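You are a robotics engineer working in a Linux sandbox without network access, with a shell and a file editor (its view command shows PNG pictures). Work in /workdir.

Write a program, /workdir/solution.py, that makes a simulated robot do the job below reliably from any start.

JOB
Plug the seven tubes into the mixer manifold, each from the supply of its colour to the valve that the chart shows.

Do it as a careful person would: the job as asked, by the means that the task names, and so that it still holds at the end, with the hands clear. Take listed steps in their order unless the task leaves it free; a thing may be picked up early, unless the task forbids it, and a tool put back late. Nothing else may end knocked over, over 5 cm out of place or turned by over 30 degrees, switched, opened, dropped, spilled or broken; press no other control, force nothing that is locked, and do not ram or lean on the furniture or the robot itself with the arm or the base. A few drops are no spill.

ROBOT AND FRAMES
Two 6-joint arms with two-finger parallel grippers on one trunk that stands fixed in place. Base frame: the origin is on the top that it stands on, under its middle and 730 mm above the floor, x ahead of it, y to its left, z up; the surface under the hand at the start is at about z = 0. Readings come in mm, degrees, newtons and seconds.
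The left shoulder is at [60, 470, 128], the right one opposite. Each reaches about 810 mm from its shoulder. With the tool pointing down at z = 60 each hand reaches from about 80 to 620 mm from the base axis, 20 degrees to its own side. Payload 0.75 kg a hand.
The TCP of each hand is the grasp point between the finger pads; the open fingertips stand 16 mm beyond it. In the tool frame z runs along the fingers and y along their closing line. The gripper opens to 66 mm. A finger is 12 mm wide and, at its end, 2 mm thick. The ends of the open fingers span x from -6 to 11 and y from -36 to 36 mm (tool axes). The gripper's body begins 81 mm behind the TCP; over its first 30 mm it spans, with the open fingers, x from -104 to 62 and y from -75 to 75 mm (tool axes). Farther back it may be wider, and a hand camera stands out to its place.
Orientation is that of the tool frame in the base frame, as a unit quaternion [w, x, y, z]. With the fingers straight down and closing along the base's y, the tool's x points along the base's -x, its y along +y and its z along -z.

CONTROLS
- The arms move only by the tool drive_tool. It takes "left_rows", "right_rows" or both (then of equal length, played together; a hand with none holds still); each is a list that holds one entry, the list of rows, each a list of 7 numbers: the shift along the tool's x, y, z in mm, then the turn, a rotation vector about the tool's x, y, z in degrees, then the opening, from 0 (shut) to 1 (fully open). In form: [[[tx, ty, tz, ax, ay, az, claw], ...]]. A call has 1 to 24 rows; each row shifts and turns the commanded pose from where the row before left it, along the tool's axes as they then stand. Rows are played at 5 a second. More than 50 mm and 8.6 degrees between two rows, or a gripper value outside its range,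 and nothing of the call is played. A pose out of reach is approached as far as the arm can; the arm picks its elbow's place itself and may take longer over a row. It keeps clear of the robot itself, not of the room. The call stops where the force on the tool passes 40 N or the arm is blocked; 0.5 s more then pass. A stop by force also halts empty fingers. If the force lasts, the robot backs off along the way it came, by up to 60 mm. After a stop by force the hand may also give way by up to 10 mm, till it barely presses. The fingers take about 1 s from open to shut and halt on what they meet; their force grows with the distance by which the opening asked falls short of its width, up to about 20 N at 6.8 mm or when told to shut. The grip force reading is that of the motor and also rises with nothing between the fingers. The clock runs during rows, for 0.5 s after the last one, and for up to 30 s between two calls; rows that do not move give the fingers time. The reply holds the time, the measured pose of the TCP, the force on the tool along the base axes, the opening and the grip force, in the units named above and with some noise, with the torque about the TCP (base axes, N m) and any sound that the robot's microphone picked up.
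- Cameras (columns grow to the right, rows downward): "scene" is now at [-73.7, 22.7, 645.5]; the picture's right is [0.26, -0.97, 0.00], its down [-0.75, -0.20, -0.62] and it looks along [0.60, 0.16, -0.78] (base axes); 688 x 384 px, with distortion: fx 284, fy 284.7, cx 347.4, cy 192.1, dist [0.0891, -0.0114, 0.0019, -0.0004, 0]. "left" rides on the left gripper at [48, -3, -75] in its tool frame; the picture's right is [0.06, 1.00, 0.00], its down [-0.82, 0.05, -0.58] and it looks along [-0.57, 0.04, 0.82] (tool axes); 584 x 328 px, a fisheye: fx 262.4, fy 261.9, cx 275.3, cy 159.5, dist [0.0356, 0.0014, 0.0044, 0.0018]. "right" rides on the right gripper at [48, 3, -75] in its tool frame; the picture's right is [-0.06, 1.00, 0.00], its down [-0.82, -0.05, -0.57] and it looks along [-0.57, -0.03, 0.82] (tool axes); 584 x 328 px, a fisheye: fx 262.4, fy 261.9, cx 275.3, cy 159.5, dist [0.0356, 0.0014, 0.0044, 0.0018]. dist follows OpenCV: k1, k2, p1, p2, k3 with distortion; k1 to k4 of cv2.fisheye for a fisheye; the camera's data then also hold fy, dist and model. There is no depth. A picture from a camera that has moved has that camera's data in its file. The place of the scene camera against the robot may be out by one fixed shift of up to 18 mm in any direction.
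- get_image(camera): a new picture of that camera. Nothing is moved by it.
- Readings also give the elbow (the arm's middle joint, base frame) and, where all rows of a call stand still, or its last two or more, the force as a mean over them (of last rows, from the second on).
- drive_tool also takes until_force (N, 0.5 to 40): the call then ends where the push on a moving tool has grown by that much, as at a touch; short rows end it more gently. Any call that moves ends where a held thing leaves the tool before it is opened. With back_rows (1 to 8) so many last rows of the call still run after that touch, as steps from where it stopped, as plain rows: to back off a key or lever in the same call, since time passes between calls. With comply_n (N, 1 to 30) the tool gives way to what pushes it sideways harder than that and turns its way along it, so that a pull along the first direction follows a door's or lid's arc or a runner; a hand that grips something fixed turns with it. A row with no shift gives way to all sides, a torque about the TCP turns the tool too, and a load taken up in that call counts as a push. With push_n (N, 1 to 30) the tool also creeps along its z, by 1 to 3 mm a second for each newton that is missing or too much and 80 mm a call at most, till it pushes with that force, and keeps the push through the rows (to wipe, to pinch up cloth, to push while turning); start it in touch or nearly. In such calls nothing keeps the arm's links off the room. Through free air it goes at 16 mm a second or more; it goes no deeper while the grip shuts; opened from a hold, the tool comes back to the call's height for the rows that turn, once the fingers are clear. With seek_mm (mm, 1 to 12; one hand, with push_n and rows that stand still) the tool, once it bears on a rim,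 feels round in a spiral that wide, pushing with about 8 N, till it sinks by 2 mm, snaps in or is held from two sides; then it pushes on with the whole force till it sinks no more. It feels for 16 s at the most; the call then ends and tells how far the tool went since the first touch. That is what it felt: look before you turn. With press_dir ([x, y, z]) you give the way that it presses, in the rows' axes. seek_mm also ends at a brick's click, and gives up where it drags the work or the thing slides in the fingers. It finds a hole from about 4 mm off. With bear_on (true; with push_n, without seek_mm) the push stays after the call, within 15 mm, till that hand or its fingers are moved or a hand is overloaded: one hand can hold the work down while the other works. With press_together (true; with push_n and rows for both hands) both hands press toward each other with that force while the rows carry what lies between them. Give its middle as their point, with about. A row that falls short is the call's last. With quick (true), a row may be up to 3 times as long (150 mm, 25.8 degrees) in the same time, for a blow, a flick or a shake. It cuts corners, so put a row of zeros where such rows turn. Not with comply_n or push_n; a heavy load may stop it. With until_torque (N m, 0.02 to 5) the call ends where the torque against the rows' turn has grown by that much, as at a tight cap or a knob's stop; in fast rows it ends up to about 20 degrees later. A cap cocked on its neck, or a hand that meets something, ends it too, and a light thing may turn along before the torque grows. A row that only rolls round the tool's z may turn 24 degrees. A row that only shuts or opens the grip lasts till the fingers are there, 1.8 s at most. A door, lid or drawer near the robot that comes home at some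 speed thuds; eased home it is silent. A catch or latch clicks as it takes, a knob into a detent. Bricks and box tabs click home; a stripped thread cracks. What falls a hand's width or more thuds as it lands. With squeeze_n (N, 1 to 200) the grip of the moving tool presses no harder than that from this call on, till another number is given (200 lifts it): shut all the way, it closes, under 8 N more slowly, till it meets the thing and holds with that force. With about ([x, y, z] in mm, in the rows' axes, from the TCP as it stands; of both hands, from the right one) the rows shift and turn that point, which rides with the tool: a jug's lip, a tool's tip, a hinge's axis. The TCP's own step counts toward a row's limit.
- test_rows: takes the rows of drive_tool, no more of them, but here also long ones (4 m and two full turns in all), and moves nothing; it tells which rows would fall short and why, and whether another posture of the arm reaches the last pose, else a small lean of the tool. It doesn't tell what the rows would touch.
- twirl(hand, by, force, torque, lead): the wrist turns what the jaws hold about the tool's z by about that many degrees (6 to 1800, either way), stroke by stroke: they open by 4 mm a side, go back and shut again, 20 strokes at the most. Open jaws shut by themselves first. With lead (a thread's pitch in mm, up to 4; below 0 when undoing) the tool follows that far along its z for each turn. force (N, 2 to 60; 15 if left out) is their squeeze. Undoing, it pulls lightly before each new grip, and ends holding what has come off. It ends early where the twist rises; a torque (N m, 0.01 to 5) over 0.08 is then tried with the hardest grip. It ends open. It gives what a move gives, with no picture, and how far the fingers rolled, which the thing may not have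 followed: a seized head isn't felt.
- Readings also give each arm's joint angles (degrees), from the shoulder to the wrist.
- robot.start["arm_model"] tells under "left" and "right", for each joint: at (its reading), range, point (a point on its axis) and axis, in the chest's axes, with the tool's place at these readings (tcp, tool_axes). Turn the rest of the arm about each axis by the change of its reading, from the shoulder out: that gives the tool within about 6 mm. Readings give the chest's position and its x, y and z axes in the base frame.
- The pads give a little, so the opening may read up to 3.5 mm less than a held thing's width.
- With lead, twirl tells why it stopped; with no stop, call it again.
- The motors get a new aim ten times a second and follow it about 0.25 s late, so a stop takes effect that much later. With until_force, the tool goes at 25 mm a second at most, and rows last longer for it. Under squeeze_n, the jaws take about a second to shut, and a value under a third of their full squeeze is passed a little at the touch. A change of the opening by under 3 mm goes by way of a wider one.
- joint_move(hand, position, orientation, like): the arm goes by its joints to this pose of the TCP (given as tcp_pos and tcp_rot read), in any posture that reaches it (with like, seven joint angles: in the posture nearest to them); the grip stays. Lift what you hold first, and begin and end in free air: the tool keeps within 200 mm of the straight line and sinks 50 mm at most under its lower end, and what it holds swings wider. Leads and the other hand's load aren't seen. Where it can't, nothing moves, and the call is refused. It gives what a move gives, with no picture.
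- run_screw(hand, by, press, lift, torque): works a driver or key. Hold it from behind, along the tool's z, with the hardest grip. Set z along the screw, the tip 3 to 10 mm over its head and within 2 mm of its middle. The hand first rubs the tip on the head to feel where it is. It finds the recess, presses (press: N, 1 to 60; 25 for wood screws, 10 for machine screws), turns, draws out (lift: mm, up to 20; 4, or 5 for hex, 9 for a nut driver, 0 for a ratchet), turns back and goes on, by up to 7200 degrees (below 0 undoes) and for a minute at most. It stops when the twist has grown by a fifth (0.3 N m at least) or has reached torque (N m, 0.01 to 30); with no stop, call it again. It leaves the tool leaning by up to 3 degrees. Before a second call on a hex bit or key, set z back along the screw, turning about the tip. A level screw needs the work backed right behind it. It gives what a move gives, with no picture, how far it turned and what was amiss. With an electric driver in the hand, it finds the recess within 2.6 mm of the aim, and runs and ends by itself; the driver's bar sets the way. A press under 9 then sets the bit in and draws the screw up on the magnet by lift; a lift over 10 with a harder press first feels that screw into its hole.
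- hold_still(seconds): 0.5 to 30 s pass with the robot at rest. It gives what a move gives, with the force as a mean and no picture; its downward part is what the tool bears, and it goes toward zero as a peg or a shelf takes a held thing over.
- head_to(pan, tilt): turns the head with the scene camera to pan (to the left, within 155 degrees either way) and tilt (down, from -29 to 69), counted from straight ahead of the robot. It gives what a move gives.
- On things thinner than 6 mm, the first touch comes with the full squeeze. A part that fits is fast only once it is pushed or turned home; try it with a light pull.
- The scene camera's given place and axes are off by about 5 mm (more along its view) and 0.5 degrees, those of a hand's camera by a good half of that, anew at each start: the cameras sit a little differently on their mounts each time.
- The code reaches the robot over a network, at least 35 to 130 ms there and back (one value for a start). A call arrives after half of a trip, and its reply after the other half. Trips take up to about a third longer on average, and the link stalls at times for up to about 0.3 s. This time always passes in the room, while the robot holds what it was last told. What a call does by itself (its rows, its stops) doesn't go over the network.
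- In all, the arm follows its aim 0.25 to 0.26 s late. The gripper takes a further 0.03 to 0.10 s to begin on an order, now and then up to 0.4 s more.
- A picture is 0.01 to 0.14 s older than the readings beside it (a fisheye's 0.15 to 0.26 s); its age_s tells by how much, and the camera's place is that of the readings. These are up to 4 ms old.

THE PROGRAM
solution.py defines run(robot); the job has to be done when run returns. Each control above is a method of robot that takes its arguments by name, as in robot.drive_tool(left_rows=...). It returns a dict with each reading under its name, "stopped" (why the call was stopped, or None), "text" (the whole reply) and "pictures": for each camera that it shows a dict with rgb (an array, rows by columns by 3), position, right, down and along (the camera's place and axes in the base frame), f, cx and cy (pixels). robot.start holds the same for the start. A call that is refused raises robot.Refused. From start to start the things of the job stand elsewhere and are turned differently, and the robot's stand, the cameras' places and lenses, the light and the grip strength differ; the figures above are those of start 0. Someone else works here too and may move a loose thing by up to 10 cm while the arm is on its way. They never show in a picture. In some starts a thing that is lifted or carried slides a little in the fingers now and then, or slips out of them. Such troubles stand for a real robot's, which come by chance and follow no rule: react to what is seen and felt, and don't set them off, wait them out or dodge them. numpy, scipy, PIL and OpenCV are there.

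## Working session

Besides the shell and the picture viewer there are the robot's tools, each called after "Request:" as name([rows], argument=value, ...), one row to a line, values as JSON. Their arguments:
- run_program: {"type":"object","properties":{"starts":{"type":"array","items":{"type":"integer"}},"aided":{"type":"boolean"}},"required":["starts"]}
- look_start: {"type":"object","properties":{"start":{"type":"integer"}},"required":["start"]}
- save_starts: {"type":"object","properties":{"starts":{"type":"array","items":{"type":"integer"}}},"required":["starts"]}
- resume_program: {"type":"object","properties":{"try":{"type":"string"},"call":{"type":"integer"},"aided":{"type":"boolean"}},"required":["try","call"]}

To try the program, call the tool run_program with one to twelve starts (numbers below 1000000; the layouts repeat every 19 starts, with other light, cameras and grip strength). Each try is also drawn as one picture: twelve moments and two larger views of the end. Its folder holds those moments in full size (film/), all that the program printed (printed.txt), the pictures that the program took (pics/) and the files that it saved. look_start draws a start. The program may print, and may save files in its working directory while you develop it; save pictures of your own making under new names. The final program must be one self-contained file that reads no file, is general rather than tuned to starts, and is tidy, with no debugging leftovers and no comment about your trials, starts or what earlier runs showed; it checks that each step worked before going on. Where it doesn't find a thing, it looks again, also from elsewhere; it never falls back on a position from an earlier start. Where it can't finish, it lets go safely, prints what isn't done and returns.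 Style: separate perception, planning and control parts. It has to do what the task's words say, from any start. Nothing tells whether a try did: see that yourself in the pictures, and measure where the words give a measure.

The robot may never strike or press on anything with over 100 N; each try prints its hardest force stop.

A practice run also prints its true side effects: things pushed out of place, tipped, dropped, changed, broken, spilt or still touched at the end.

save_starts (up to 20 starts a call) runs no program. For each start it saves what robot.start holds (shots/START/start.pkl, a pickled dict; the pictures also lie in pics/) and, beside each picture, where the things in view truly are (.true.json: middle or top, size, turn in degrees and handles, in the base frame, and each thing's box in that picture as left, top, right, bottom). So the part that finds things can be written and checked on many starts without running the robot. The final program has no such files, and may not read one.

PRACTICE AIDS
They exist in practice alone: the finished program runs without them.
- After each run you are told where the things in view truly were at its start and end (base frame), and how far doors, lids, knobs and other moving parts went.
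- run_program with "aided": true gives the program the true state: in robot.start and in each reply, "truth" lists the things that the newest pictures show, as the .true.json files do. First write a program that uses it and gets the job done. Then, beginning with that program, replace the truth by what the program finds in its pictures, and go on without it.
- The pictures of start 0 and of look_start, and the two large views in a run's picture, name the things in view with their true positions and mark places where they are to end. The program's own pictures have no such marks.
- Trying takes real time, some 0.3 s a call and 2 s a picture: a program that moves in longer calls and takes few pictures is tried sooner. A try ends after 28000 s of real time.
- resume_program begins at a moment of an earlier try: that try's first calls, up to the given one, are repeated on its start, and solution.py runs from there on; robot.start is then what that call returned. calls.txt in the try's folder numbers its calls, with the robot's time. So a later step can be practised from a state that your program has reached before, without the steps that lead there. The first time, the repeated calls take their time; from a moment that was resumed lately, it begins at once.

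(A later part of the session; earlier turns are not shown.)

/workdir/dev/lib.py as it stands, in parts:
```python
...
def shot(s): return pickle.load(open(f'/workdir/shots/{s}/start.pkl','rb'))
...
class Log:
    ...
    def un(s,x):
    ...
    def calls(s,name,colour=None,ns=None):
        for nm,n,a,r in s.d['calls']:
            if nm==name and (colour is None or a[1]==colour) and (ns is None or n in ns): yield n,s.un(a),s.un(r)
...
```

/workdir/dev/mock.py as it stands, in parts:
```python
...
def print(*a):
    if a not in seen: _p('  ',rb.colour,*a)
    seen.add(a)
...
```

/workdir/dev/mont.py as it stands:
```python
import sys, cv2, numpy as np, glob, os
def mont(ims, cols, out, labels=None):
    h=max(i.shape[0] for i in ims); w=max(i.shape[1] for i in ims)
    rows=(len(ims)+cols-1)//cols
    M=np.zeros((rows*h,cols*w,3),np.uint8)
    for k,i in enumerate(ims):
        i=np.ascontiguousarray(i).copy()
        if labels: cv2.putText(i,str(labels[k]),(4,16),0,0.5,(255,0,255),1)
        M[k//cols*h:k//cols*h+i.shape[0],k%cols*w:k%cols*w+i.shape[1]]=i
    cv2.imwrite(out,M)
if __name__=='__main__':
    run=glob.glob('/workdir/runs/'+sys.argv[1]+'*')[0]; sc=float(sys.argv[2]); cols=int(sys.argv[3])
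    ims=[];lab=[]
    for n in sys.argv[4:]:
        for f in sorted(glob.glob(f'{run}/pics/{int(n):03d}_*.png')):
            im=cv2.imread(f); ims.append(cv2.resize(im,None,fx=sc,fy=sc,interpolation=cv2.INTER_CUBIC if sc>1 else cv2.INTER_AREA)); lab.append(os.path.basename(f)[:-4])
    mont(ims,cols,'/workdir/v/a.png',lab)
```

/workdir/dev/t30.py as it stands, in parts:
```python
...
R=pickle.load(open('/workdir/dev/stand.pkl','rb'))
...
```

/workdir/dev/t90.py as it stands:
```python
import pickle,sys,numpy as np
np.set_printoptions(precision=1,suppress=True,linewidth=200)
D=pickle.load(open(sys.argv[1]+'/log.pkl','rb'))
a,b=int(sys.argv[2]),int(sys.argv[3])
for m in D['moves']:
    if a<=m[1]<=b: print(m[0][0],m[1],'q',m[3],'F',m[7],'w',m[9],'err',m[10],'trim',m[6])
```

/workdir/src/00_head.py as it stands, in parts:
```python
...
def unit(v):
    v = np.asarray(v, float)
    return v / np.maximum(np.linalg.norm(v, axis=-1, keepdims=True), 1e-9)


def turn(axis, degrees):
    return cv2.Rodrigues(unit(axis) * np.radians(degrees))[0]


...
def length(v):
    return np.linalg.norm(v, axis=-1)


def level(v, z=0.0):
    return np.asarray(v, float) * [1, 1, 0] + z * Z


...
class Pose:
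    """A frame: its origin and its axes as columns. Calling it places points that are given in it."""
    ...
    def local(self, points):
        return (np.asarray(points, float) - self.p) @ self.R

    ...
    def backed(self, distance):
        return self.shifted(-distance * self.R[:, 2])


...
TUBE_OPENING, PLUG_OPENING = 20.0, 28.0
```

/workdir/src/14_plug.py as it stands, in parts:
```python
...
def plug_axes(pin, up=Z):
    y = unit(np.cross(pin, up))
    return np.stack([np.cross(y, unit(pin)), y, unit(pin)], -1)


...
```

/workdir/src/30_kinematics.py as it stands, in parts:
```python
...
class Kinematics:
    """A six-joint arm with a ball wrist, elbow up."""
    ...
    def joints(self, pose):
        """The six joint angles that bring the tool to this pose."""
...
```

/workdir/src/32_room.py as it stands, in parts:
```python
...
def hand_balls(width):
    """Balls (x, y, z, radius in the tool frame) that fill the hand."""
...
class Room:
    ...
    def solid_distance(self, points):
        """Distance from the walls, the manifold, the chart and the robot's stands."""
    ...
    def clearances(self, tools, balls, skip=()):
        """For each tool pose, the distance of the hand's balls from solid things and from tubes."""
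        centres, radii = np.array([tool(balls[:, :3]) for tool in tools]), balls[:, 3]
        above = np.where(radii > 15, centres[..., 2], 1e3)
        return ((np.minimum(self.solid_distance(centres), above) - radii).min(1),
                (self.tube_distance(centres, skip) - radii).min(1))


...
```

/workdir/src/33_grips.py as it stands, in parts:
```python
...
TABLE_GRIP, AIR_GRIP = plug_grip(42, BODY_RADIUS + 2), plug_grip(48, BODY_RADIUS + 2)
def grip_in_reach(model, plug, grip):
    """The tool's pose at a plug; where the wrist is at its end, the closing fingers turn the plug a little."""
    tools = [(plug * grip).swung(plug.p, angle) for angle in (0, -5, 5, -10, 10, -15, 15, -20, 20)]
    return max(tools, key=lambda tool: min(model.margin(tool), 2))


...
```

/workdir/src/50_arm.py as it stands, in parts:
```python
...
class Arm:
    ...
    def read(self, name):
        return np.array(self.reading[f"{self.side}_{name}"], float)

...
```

View /workdir/runs/065_start28/film.png

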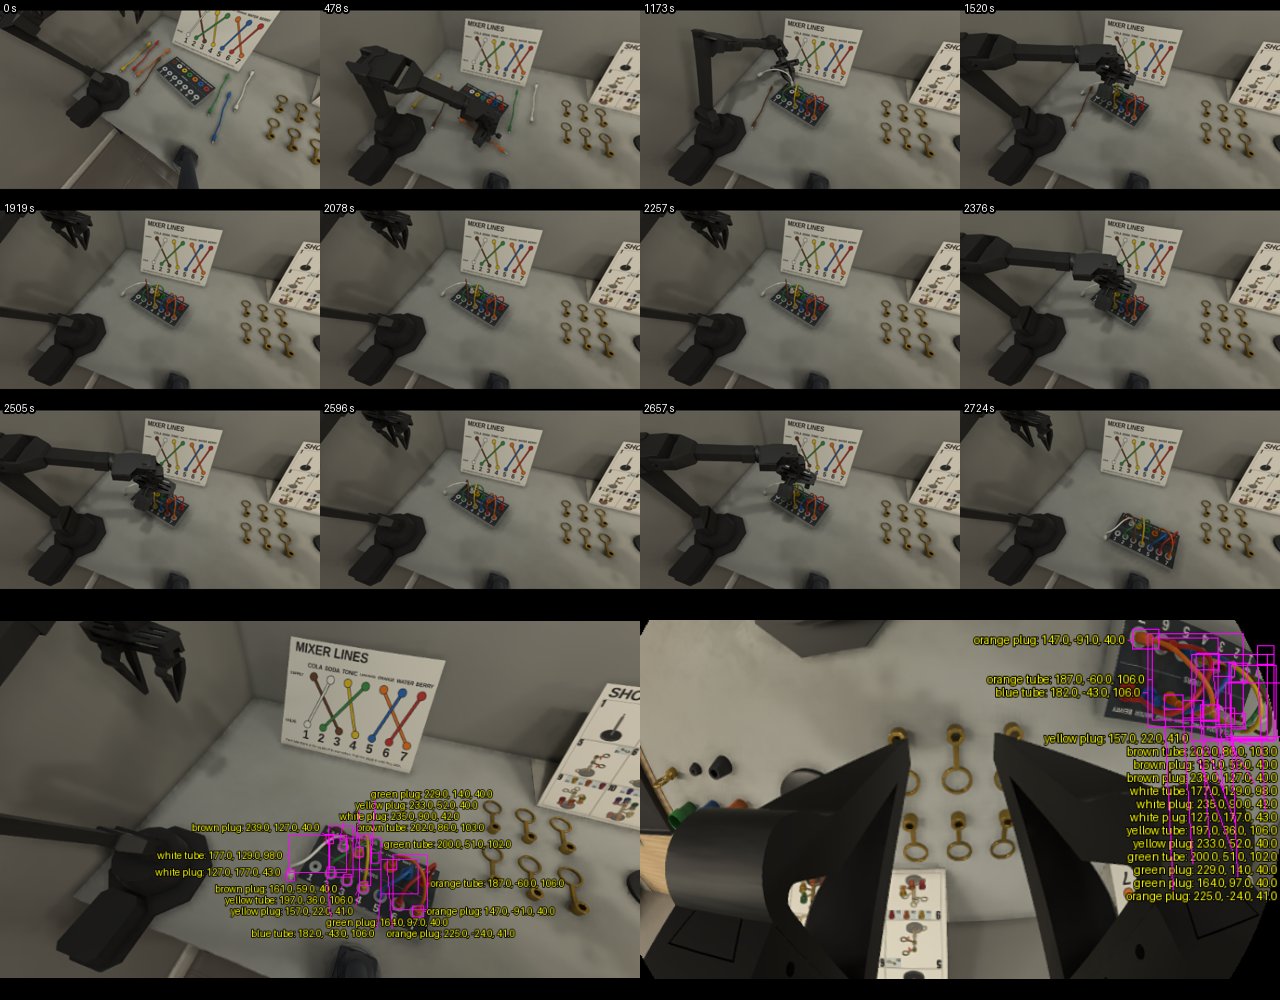

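```bash
cd /workdir; cat > dev/t100.py <<'EOF'
exec(open('dev/lib.py').read())
np.set_printoptions(precision=0,suppress=True)
K=Kinematics(shot(0),'left'); B=hand_balls(28); print(K.lengths,K.crank)
for d in sorted(glob.glob('runs/06[345]*')):
    L=Log(d[5:])
    for n,a,r in L.calls('plan_hanging_grip'):
        if r is None or (d.endswith('065_start28') and 800<n<1340): continue
        room,_,colour,plug,supply=a
        g=grip_in_reach(K,Pose(plug.p,plug_axes(plug.R[:,2],r)),AIR_GRIP); w=g.backed(K.lengths[2]).p
        if w[2]>135: continue
        C=g(B[:,:3]); dd=np.minimum(room.solid_distance(C),C[:,2])-B[:,3]
        F=max([length(m[7]) for m in L.d['moves'] if n<m[1]<n+8] or [0])
        print(d[5:],n,colour,plug.p,'wrist',w,'r %.0f'%length(level(w-K.shoulder)),'q',K.joints(g),'bulge',C[17],'d',dd[14:],'F %.0f'%F)
EOF
python3 dev/t100.py; awk -F'[[ ]' '$2>=1451 && /^\[/' runs/065_start28/printed.txt | cut -c1-170 | grep -v SETBACK | head -30; python3 dev/t90.py runs/065_start28 1480 1492 | cut -c1-110; python3 dev/t90.py runs/065_start28 745 755 | cut -c1-110
```

```text
[306. 300. 200.] 11.241670011944088
065_start25 793 white [403. 238. 191.] wrist [380. 434. 121.] r 322 q [   6.   23.  127.  111.  101. -153.] bulge [382. 375. 229.] d [ 94.  98.  69. 175. 143.  86.  79.] F 4
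[1451 2621] find_hanging_plug az 113 dist 148 z 34 off [  0.5  -6.9 -10.1] [423, 424] err [-0.6 -5.  -0.6] tilt 1/23
[1454 2630] refit_plug [423, 424, 425] white moved [ 3.8 -1.6  0.1] err [ 4.3 -7.1 -0.2] tilt 24/23
[1469 2657] hole_contrasts 0.72
[1469 2657] hole_contrasts 0.65
[1469 2657] hole_contrasts 0.8
[1479 2673] find_hanging_plug az 113 dist 147 z 35 off [ 4.4 -1.1 -6.2] [432, 433] err [-0.7 -6.5 -0.3] tilt 4/23
[1482 2684] refit_plug [432, 433, 434] white moved [0. 0. 0.] err [-0.7 -6.5 -0.3] tilt 4/23
[1486 2690] find_held_plug [435] white [0.4 0.2 7.7] slant 42.4 score 0.43 err [ 3.5 -3.8  0.5] tilt 8/20
[1486 2690] plan_way white side 100
[1496 2717] hole_contrasts 0.12
[1496 2717] hole_contrasts 0.01
[1496 2717] hole_contrasts -0.0
[1499 2724] real 3111.1826190948486
l 1480 q [-33.9 -20.1 157.5  66.9  58.3  53.3] F [ 1.6  1.9 -1.2] w 37.6 err [-1.9 -0.8 -0.5] trim [0. 0. 0.]
l 1481 q [-26.  -13.9 158.4  75.6  50.9  48.6] F [0.3 0.4 2.5] w 37.6 err [-3.5  0.6 -3.1] trim [0. 0. 0.]
l 1483 q [-18.1  -7.3 157.3  86.6  45.8  42.3] F [-1.7  0.5  1.5] w 27.6 err [1.3 0.5 0.9] trim [ 2.8 -0.5  2.
l 1484 q [-15.7  -4.8 157.1  90.6  44.6  39.4] F [-1.9  0.4  0.9] w 27.6 err [0.5 0.1 0. ] trim [ 1.8 -0.8  1.
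l 1485 q [-15.7  -4.7 157.   90.8  44.4  39.4] F [-2.8  0.   0.2] w 13.5 err [ 1.6  0.4 -0.2] trim [ 1.8 -0.8 
l 1488 q [ 36.9  -8.7 144.2  71.7  27.4  80. ] F [1.7 1.5 2.8] w 13.5 err [ 3.4  3.3 -1.5] trim [ 1.8 -0.8  1.
l 1489 q [ 37.4  -8.5 144.6  72.8  27.3  78.1] F [0.2 1.3 0.6] w 28.5 err [-0.4  2.1 -3.8] trim [ 1.8 -0.8  1.
l 1490 q [ 31.5 -20.4 145.2  57.4  36.5  91.9] F [ 0.7  0.4 -2.8] w 28.5 err [-1.8  0.3  1.4] trim [ 1.8 -0.8 
l 746 q [ 63.5   6.3 137.6 -50.   77.6 -82. ] F [1.1 0.1 1.4] w 37.6 err [3.  3.2 1.7] trim [0. 0. 0.]
l 747 q [ 58.6   8.  140.1 -54.8  72.7 -80.3] F [-0.8 -0.7  0.7] w 37.6 err [2.8 2.2 1.6] trim [0. 0. 0.]
l 749 q [ 55.    8.8 142.7 -59.9  67.3 -74.7] F [-15.3  -0.9  25.3] w 26.4 err [-1.8 -6.6  3.7] trim [-2.3 -1.
l 753 q [ 55.1   8.5 143.3 -60.5  67.1 -74.1] F [-1.   0.2  4.2] w 27.8 err [-0.7  0.1 -0.6] trim [0. 0. 0.]
l 754 q [ 64.3   4.7 139.9 -51.1  75.2 -77.8] F [ 0.4 -0.4 -3.6] w 28.3 err [-1.5  0.6 -1. ] trim [0. 0. 0.]
```

```bash
cd /workdir; grep -h "\] find_hanging_plug" runs/0[4-6]*/printed.txt | awk '$9>105' | cut -c1-120; cat > dev/t101.py <<'EOF'
exec(open('dev/lib.py').read())
np.set_printoptions(precision=0,suppress=True)
K=Kinematics(shot(0),'left'); B=hand_balls(28)
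for d in sorted(glob.glob('runs/06[345]*')):
    L=Log(d[5:]); RF=[(c[1],L.un(c[3])) for c in L.d['calls'] if c[0]=='refit_plug']
    for n,a,r in L.calls('plan_hanging_grip'):
        if r is None or (d.endswith('065_start28') and 830<n<1340): continue
        room,_,colour,plug,supply=a; rf=[p for m,p in RF if n<m<n+8]
        if not rf: continue
        out=[]
        for p in (plug,rf[0]):
            g=grip_in_reach(K,Pose(p.p,plug_axes(p.R[:,2],r)),AIR_GRIP)
            out.append(room.clearances([g.backed(b) for b in (0,10,20,30,70)],B)[0])
        F=max([length(m[7]) for m in L.d['moves'] if n<m[1]<n+9] or [0])
        if min(map(min,out))<5: print(d[5:],n,colour,room.manifold.local(rf[0].p),'pin',plug.R[:,2]*10,rf[0].R[:,2]*10,*out,'F %.0f'%F)
for name,ns in (('065_start28',(497,744)),('065_start57000',(474,))):
    L=Log(name)
    for n,a,r in L.calls('plan_hanging_grip',ns=ns):
        room,_,colour,plug,supply=a; pin=plug.R[:,2]; print(name,n,colour,room.manifold.local(plug.p),pin*10)
        for roll in range(-105,16,15):
            side = turn(pin, roll) @ (unit(level(plug.p - supply.p)) + Z)
            grip = grip_in_reach(K,Pose(plug.p, plug_axes(pin, side)),AIR_GRIP)
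            tools = [grip.backed(back) for back in (0, 30, 70)]
            solid, loose = np.min(room.clearances(tools, hand_balls(PLUG_OPENING), [colour]), axis=1)
            print('   ',roll,'%.0f %.0f'%(solid,loose),np.array([*map(K.margin,tools)]),K.joints(grip),'*' if np.allclose(side,r) else '')
EOF
python3 dev/t101.py; grep -n "FINGER_OUTLINE *=" -A3 src/00_head.py
```

```text
[425 674] find_hanging_plug az 198 dist 157 z 126 score 0.73 
[441 722] find_hanging_plug az 190 dist 159 z 115 score 0.76 
[451 708] find_hanging_plug az 208 dist 159 z 117 score 0.71 
[430 667] find_hanging_plug az 184 dist 158 z 128 score 0.76 
[487 779] find_hanging_plug az 256 dist 166 z 118 off [-3.4 -0.6  4.9] [104, 105] err [ 7.2 -2.2  0. ] tilt 67/70
[573 909] find_hanging_plug az 187 dist 158 z 119 off [-3.2 -0.3 -6. ] [123, 124] err [ 8.8 -2.   2.6] tilt 67/68
[550 910] find_hanging_plug az 250 dist 162 z 115 off [ 6.7  2.3 -2. ] [121, 122] err [ 6.6 -3.1  1.1] tilt 69/70
[506 819] find_hanging_plug az 242 dist 161 z 119 off [ 14.2  -6.7 -36.6] [105, 106] err [ 9.5 -0.4  1.2] tilt 64/68
[597 956] find_hanging_plug az 175 dist 160 z 113 off [-1.5 -0.3 -4.1] [124, 125] err [ 9.4 -1.5  2.9] tilt 68/66
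[469 760] find_hanging_plug az 231 dist 163 z 116 off [  5.8   0.9 -14.8] [99, 100] err [ 7.7 -1.9 -1.7] tilt 66/66
[438 710] find_hanging_plug az 194 dist 163 z 113 off [-4.7 -1.1 -5.7] [103, 104] err [ 7.6 -1.7  0.1] tilt 68/67
[450 731] find_hanging_plug az 203 dist 163 z 112 off [1.6 1.8 3.7] [103, 104] err [ 4.6 -1.4  0.5] tilt 66/67
[536 806] find_hanging_plug az 199 dist 158 z 129 off [ 2.6  3.8 -4.8] [116, 117] err [ 4.7 -0.6  1.6] tilt 71/70
[835 1286] find_hanging_plug az 210 dist 145 z 110 off [ 6.5 -3.2 -0.2] [185, 186] err [ 3.7 -2.7  3.1] tilt 51/54
[643 1013] find_hanging_plug az 202 dist 157 z 128 off [ 0.5 -2.3 -9.6] [147, 148] err [-4.   2.9  0.8] tilt 70/70
[670 1057] find_hanging_plug az 190 dist 149 z 111 off [9.6 3.6 2.3] [155, 156] err [-4.1  2.3  1.9] tilt 53/53
[650 1036] find_hanging_plug az 196 dist 157 z 122 off [-0.1 -5.1  3. ] [149, 150] err [ 3.7 -1.2  3.2] tilt 69/68
[678 1084] find_hanging_plug az 179 dist 158 z 125 off [ 0.3  1.1 -5.7] [157, 158] err [ 3.4 -0.8  1.8] tilt 71/69
[1066 1748] find_hanging_plug az 224 dist 168 z 126 off [ 2.8 -1.4 -7.3] [252, 253] err [ 7.6 -1.9  2.1] tilt 67/71
[1085 1780] find_hanging_plug az 224 dist 167 z 128 off [ 1.3 -3.3 -8.8] [259, 260] err [ 6.8 -1.   2.5] tilt 70/73
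[1104 1813] find_hanging_plug az 225 dist 168 z 123 off [-6.  -4.5 -1.9] [266, 267] err [ 6.8 -3.2 -1.2] tilt 71/73
[442 733] find_hanging_plug az 221 dist 154 z 132 off [-4.9  2.1  3.3] [105, 106] err [ 1.7 -5.5 -0. ] tilt 70/71
[470 782] find_hanging_plug az 206 dist 151 z 114 off [ 9.3  3.  -5.8] [113, 114] err [ 2.8 -5.7  0.3] tilt 59/61
[437 709] find_hanging_plug az 211 dist 156 z 131 off [-4.2 -1.8 -0.4] [102, 103] err [-4.6  0.4  0.2] tilt 70/72
[618 982] find_hanging_plug az 181 dist 159 z 124 off [ 4.7  2.  -9.5] [141, 142] err [-2.5 -1.1  2.7] tilt 69/70
[483 777] find_hanging_plug az 210 dist 157 z 119 off [ 4.1  3.8 -7.4] [112, 113] err [ 2.2  0.2 -0. ] tilt 66/69
[485 764] find_hanging_plug az 184 dist 162 z 114 off [ 0.6  5.4 -4.3] [112, 113] err [ 8.1 -2.3 -0.3] tilt 69/68
[515 793] find_hanging_plug az 213 dist 165 z 114 off [ -5.9   2.9 -10.1] [115, 116] err [-5. -1.  1.] tilt 64/65
[608 943] find_hanging_plug az 195 dist 156 z 130 off [-2.  -0.3  3.4] [139, 140] err [ 9.4 -2.9  1.1] tilt 73/73
[178 285] find_hanging_plug az 182 dist 162 z 139 off [-0.4  0.4 -1.2] [46, 47] 
[435 664] find_hanging_plug az 170 dist 159 z 129 off [ -2.5   2.9 -10.7] [103, 104] err [-2.6 -0.7  3.4] tilt 72/72
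[505 770] find_hanging_plug az 204 dist 156 z 135 off [ 3.  -2.1 -2.6] [114, 115] err [ 1.9 -1.4  0.7] tilt 73/72
[660 1054] find_hanging_plug az 215 dist 152 z 143 off [ 5.  -2.   1.2] [143, 144] err [0.1 1.2 0.4] tilt 78/78
[586 937] find_hanging_plug az 230 dist 159 z 110 off [-10.3  -1.5  11.2] [124, 125] err [ 4.2 -0.7 -1.2] tilt 67/67
[360 577] find_hanging_plug az 231 dist 172 z 119 off [ 3.4 -4.8 -9.2] [85, 86] err [ 1.9 -2.2 -1. ] tilt 70/70
[451 728] find_hanging_plug az 212 dist 152 z 142 off [-0.4 -0.  -6.5] [92, 93] err [ 8.8 -0.5  0.7] tilt 77/78
[536 861] find_hanging_plug az 241 dist 166 z 117 off [  5.3  -5.1 -17.5] [111, 112] err [ 9.3 -0.9  0. ] tilt 66/68
[628 996] find_hanging_plug az 206 dist 157 z 122 off [ 0.9 -4.3  6.1] [130, 131] err [ 8.9 -0.5  1. ] tilt 68/70
[253 445] find_hanging_plug az 135 dist 102 z 126 off [ 36.6 -19.5 -35.4] [69, 70] 
[760 1344] find_hanging_plug az 187 dist 79 z 156 off [ 7.7 34.9 13.6] [193, 194] err [-78.  -10.  112.8] tilt 10/0
[793 1408] find_hanging_plug az 197 dist 71 z 191 off [ 29.3  23.1 -37.5] [208, 209] err [-67.1 -21.4 153.7] tilt 158/0
[818 1457] find_hanging_plug az 170 dist 74 z 206 off [-26.   28.3 -13.5] [217, 218] err [-72.7  12.8 168.9] tilt 167/0
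[771 1316] find_hanging_plug az 284 dist 48 z 154 off [-40.7  41.7 -30.7] [199, 200] err [ 11.9 -48.2 113. ] tilt 80/1
[1090 1905] find_hanging_plug az 302 dist 153 z 189 off [ 34.5 -33.8  -3.2] [293, 294] err [  79.8 -134.6  147.4] tilt 7
[1368 2434] find_hanging_plug az 165 dist 16 z 217 off [ 10.6  34.2 -48.3] [388, 389] err [-16.2   2.1 179.4] tilt 175/2
[1385 2468] find_hanging_plug az 197 dist 31 z 297 off [-23.5  36.8  35.5] [396, 397] err [-31.4 -11.8 258.7] tilt 158/2
064_start18 192 blue [-85.  41.   1.] pin [-6.  5. -7.] [-5.  4. -7.] [ 6.  8. 14. 21. 56.] [ 4.  9. 14. 21. 56.] F 5
064_start24 645 brown [-121.  168.    9.] pin [-6.  3. -7.] [-6.  3. -7.] [ 7.  4.  5.  6. 26.] [ 6.  4.  5.  5. 26.] F 3
065_start24 124 red [-87. -19.  -4.] pin [-4.  3. -9.] [-4.  3. -9.] [ 3.  7. 13. 21. 18.] [ 4.  7. 12. 20. 21.] F 3
065_start24 445 green [-121.   57.    5.] pin [-6.  3. -8.] [-6.  3. -7.] [ 5.  7. 11. 15. 35.] [ 4.  5.  9. 14. 32.] F 32
065_start24 468 green [-46. 142.  10.] pin [-4.  5. -8.] [-4.  6. -7.] [-1.  7. 15. 24. 56.] [-4.  4. 12. 20. 52.] F 32
065_start24 777 brown [-118.  174.   10.] pin [-6.  3. -7.] [-6.  3. -7.] [-1. -3. -1.  2. 26.] [-1. -3. -1.  2. 26.] F 3
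065_start25 387 orange [-78.  79.  11.] pin [-5.  6. -7.] [-5.  6. -7.] [ 3. 10. 19. 28. 66.] [ 3. 10. 19. 28. 66.] F 5
065_start25 734 white [-50. 147.   5.] pin [  0.  -2. -10.] [  0.  -2. -10.] [ 1.  8. 15. 21. 52.] [ 1.  8. 15. 21. 52.] F 7
065_start28 141 red [-78.  -6.  14.] pin [-2.  5. -9.] [-3.  5. -8.] [ 4. 14. 24. 34. 74.] [ 5. 15. 25. 35. 74.] F 4
065_start28 497 green [-41. 144.   9.] pin [-2.  6. -8.] [-2.  6. -8.] [ 3. 13. 22. 32. 72.] [ 2. 12. 22. 31. 71.] F 5
065_start28 629 yellow [-76. 149.  11.] pin [-3.  5. -8.] [-3.  5. -8.] [ 1.  6. 13. 20. 49.] [ 0.  3. 10. 17. 47.] F 15
065_start28 744 white [-62. 205.   1.] pin [-2.  6. -8.] [-2.  5. -8.] [ 0.  4.  9.  9. 25.] [ 3.  6. 10. 11. 26.] F 30
065_start28 796 white [-62. 206.   0.] pin [-2.  5. -8.] [-2.  5. -8.] [ 5.  8. 12. 13. 29.] [ 3.  6. 10. 11. 26.] F 29
065_start28 824 white [-63. 205.   1.] pin [-2.  5. -8.] [-2.  5. -8.] [ 6.  9. 11. 14. 30.] [ 4.  7. 10. 12. 28.] F 16
065_start28 1407 white [-56. 191.   3.] pin [  2.   0. -10.] [  1.   0. -10.] [ 2.  6.  4.  4. 14.] [ 3.  5.  3.  4. 13.] F 2
065_start28 1451 white [-53. 190.   1.] pin [ -0.   0. -10.] [ 4. -1. -9.] [25. 32. 39. 34. 21.] [-14.  -9.  -5.  -5. -37.] F 8
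065_start57000 99 red [-79.   2.  12.] pin [-5.  5. -7.] [-5.  5. -7.] [ 3. 13. 23. 33. 72.] [ 2. 12. 22. 32. 71.] F 4
065_start57000 225 blue [-79.  45.   7.] pin [-5.  5. -7.] [-5.  5. -7.] [-2.  7. 17. 27. 66.] [-3.  7. 17. 27. 66.] F 14
065_start57000 357 orange [ 65. 128.  19.] pin [ 0.  8. -6.] [ 1.  7. -7.] [ 3. 11. 18. 26. 56.] [ 4. 12. 19. 27. 58.] F 4
065_start57000 451 green [-40. 148.   5.] pin [-3.  6. -7.] [-3.  6. -7.] [ 3.  6. 14. 23. 60.] [ 3.  6. 14. 23. 61.] F 2
065_start57000 474 green [-27. 148.  -1.] pin [-2.  5. -8.] [-3.  5. -8.] [ 1.  4. 10. 19. 57.] [ 1.  4. 11. 20. 57.] F 4
065_start57000 496 green [-40. 142.   9.] pin [-2.  5. -9.] [-2.  5. -9.] [-2.  7. 16. 25. 60.] [-3.  6. 15. 24. 59.] F 15
065_start28 497 green [-41. 144.  10.] [-2.  6. -8.]
    -105 -2 22 [35. 35. 35.] [ 61.  20. 127. -56.  78. -70.] 
    -90 -4 46 [28. 26. 24.] [ 60.  12. 134. -60.  68. -81.] 
    -75 -5 45 [20. 17. 13.] [ 56.   3. 140. -61.  57. -95.] 
    -60 -4 45 [13.  9.  3.] [  50.   -4.  143.  -57.   45. -115.] 
    -45 -3 44 [ 9.  5. -1.] [  41.   -9.  144.  -44.   34. -145.] 
    -30 -1 44 [3. 4. 0.] [ 32. -11. 142. -17.  30. 172.] 
    -15 1 45 [9. 7. 5.] [ 23.  -8. 137.   6.  37. 135.] 
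    0 3 46 [11. 10.  9.] [ 17.  -3. 131.  16.  48. 112.] *
    15 3 47 [13. 12. 11.] [ 14.   4. 124.  19.  60.  97.] 
065_start28 744 white [-62. 205.   2.] [-2.  6. -8.]
    -105 -9 8 [27. 29. 33.] [ 54.  20. 135. -60.  78. -64.] 
    -90 0 13 [20. 22. 24.] [ 53.  12. 142. -64.  68. -74.] *
    -75 -15 15 [15. 16. 11.] [ 50.   3. 147. -67.  57. -88.] 
    -60 3 15 [12.  8.  1.] [  43.   -6.  150.  -65.   45. -108.] 
    -45 23 15 [ 7.  3. -3.] [  33.  -12.  151.  -53.   33. -139.] 
    -30 38 17 [7. 4. 1.] [ 20. -15. 149. -20.  26. 164.] 
    -15 44 19 [9. 8. 6.] [ 13. -12. 143.   1.  34. 134.] 
    0 50 22 [11. 10. 10.] [  7.  -6. 137.  12.  45. 110.] 
    15 53 23 [11. 11. 11.] [  4.   1. 129.  15.  57.  95.] 
065_start57000 474 green [-27. 148.  -2.] [-2.  5. -8.]
    -105 -13 31 [40. 38. 33.] [ 54.  30. 112. -54.  84. -72.] 
    -90 -12 63 [36. 35. 35.] [ 54.  22. 120. -57.  73. -81.] 
    -75 -12 67 [29. 27. 25.] [ 52.  15. 126. -58.  61. -93.] 
    -60 -11 66 [23. 20. 16.] [  48.    8.  131.  -57.   49. -108.] 
    -45 -10 66 [17. 14. 10.] [  41.    2.  134.  -48.   37. -131.] 
    -30 -8 67 [7. 5. 3.] [  33.   -0.  133.  -27.   30. -168.] 
    -15 -6 69 [13. 11.  8.] [ 25.   0. 130.  -0.  33. 152.] 
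    0 -4 69 [14. 12. 11.] [ 19.   4. 125.  15.  43. 124.] 
    15 -1 70 [15. 14. 12.] [ 15.  10. 118.  21.  55. 106.] 
128:FINGER_OUTLINE = [(7.5, 0, 17), (17, 24, -33), (24, 27, -42), (24, 60, -72), (-9, 0, -72), (-7, 0, -25),
129-                  (-2.5, 0, 17)]
130-FINGERTIP = np.array([2.5, 0.0, 17.0])
131-LOWER_TIP = FINGERTIP - 36 * Y
```

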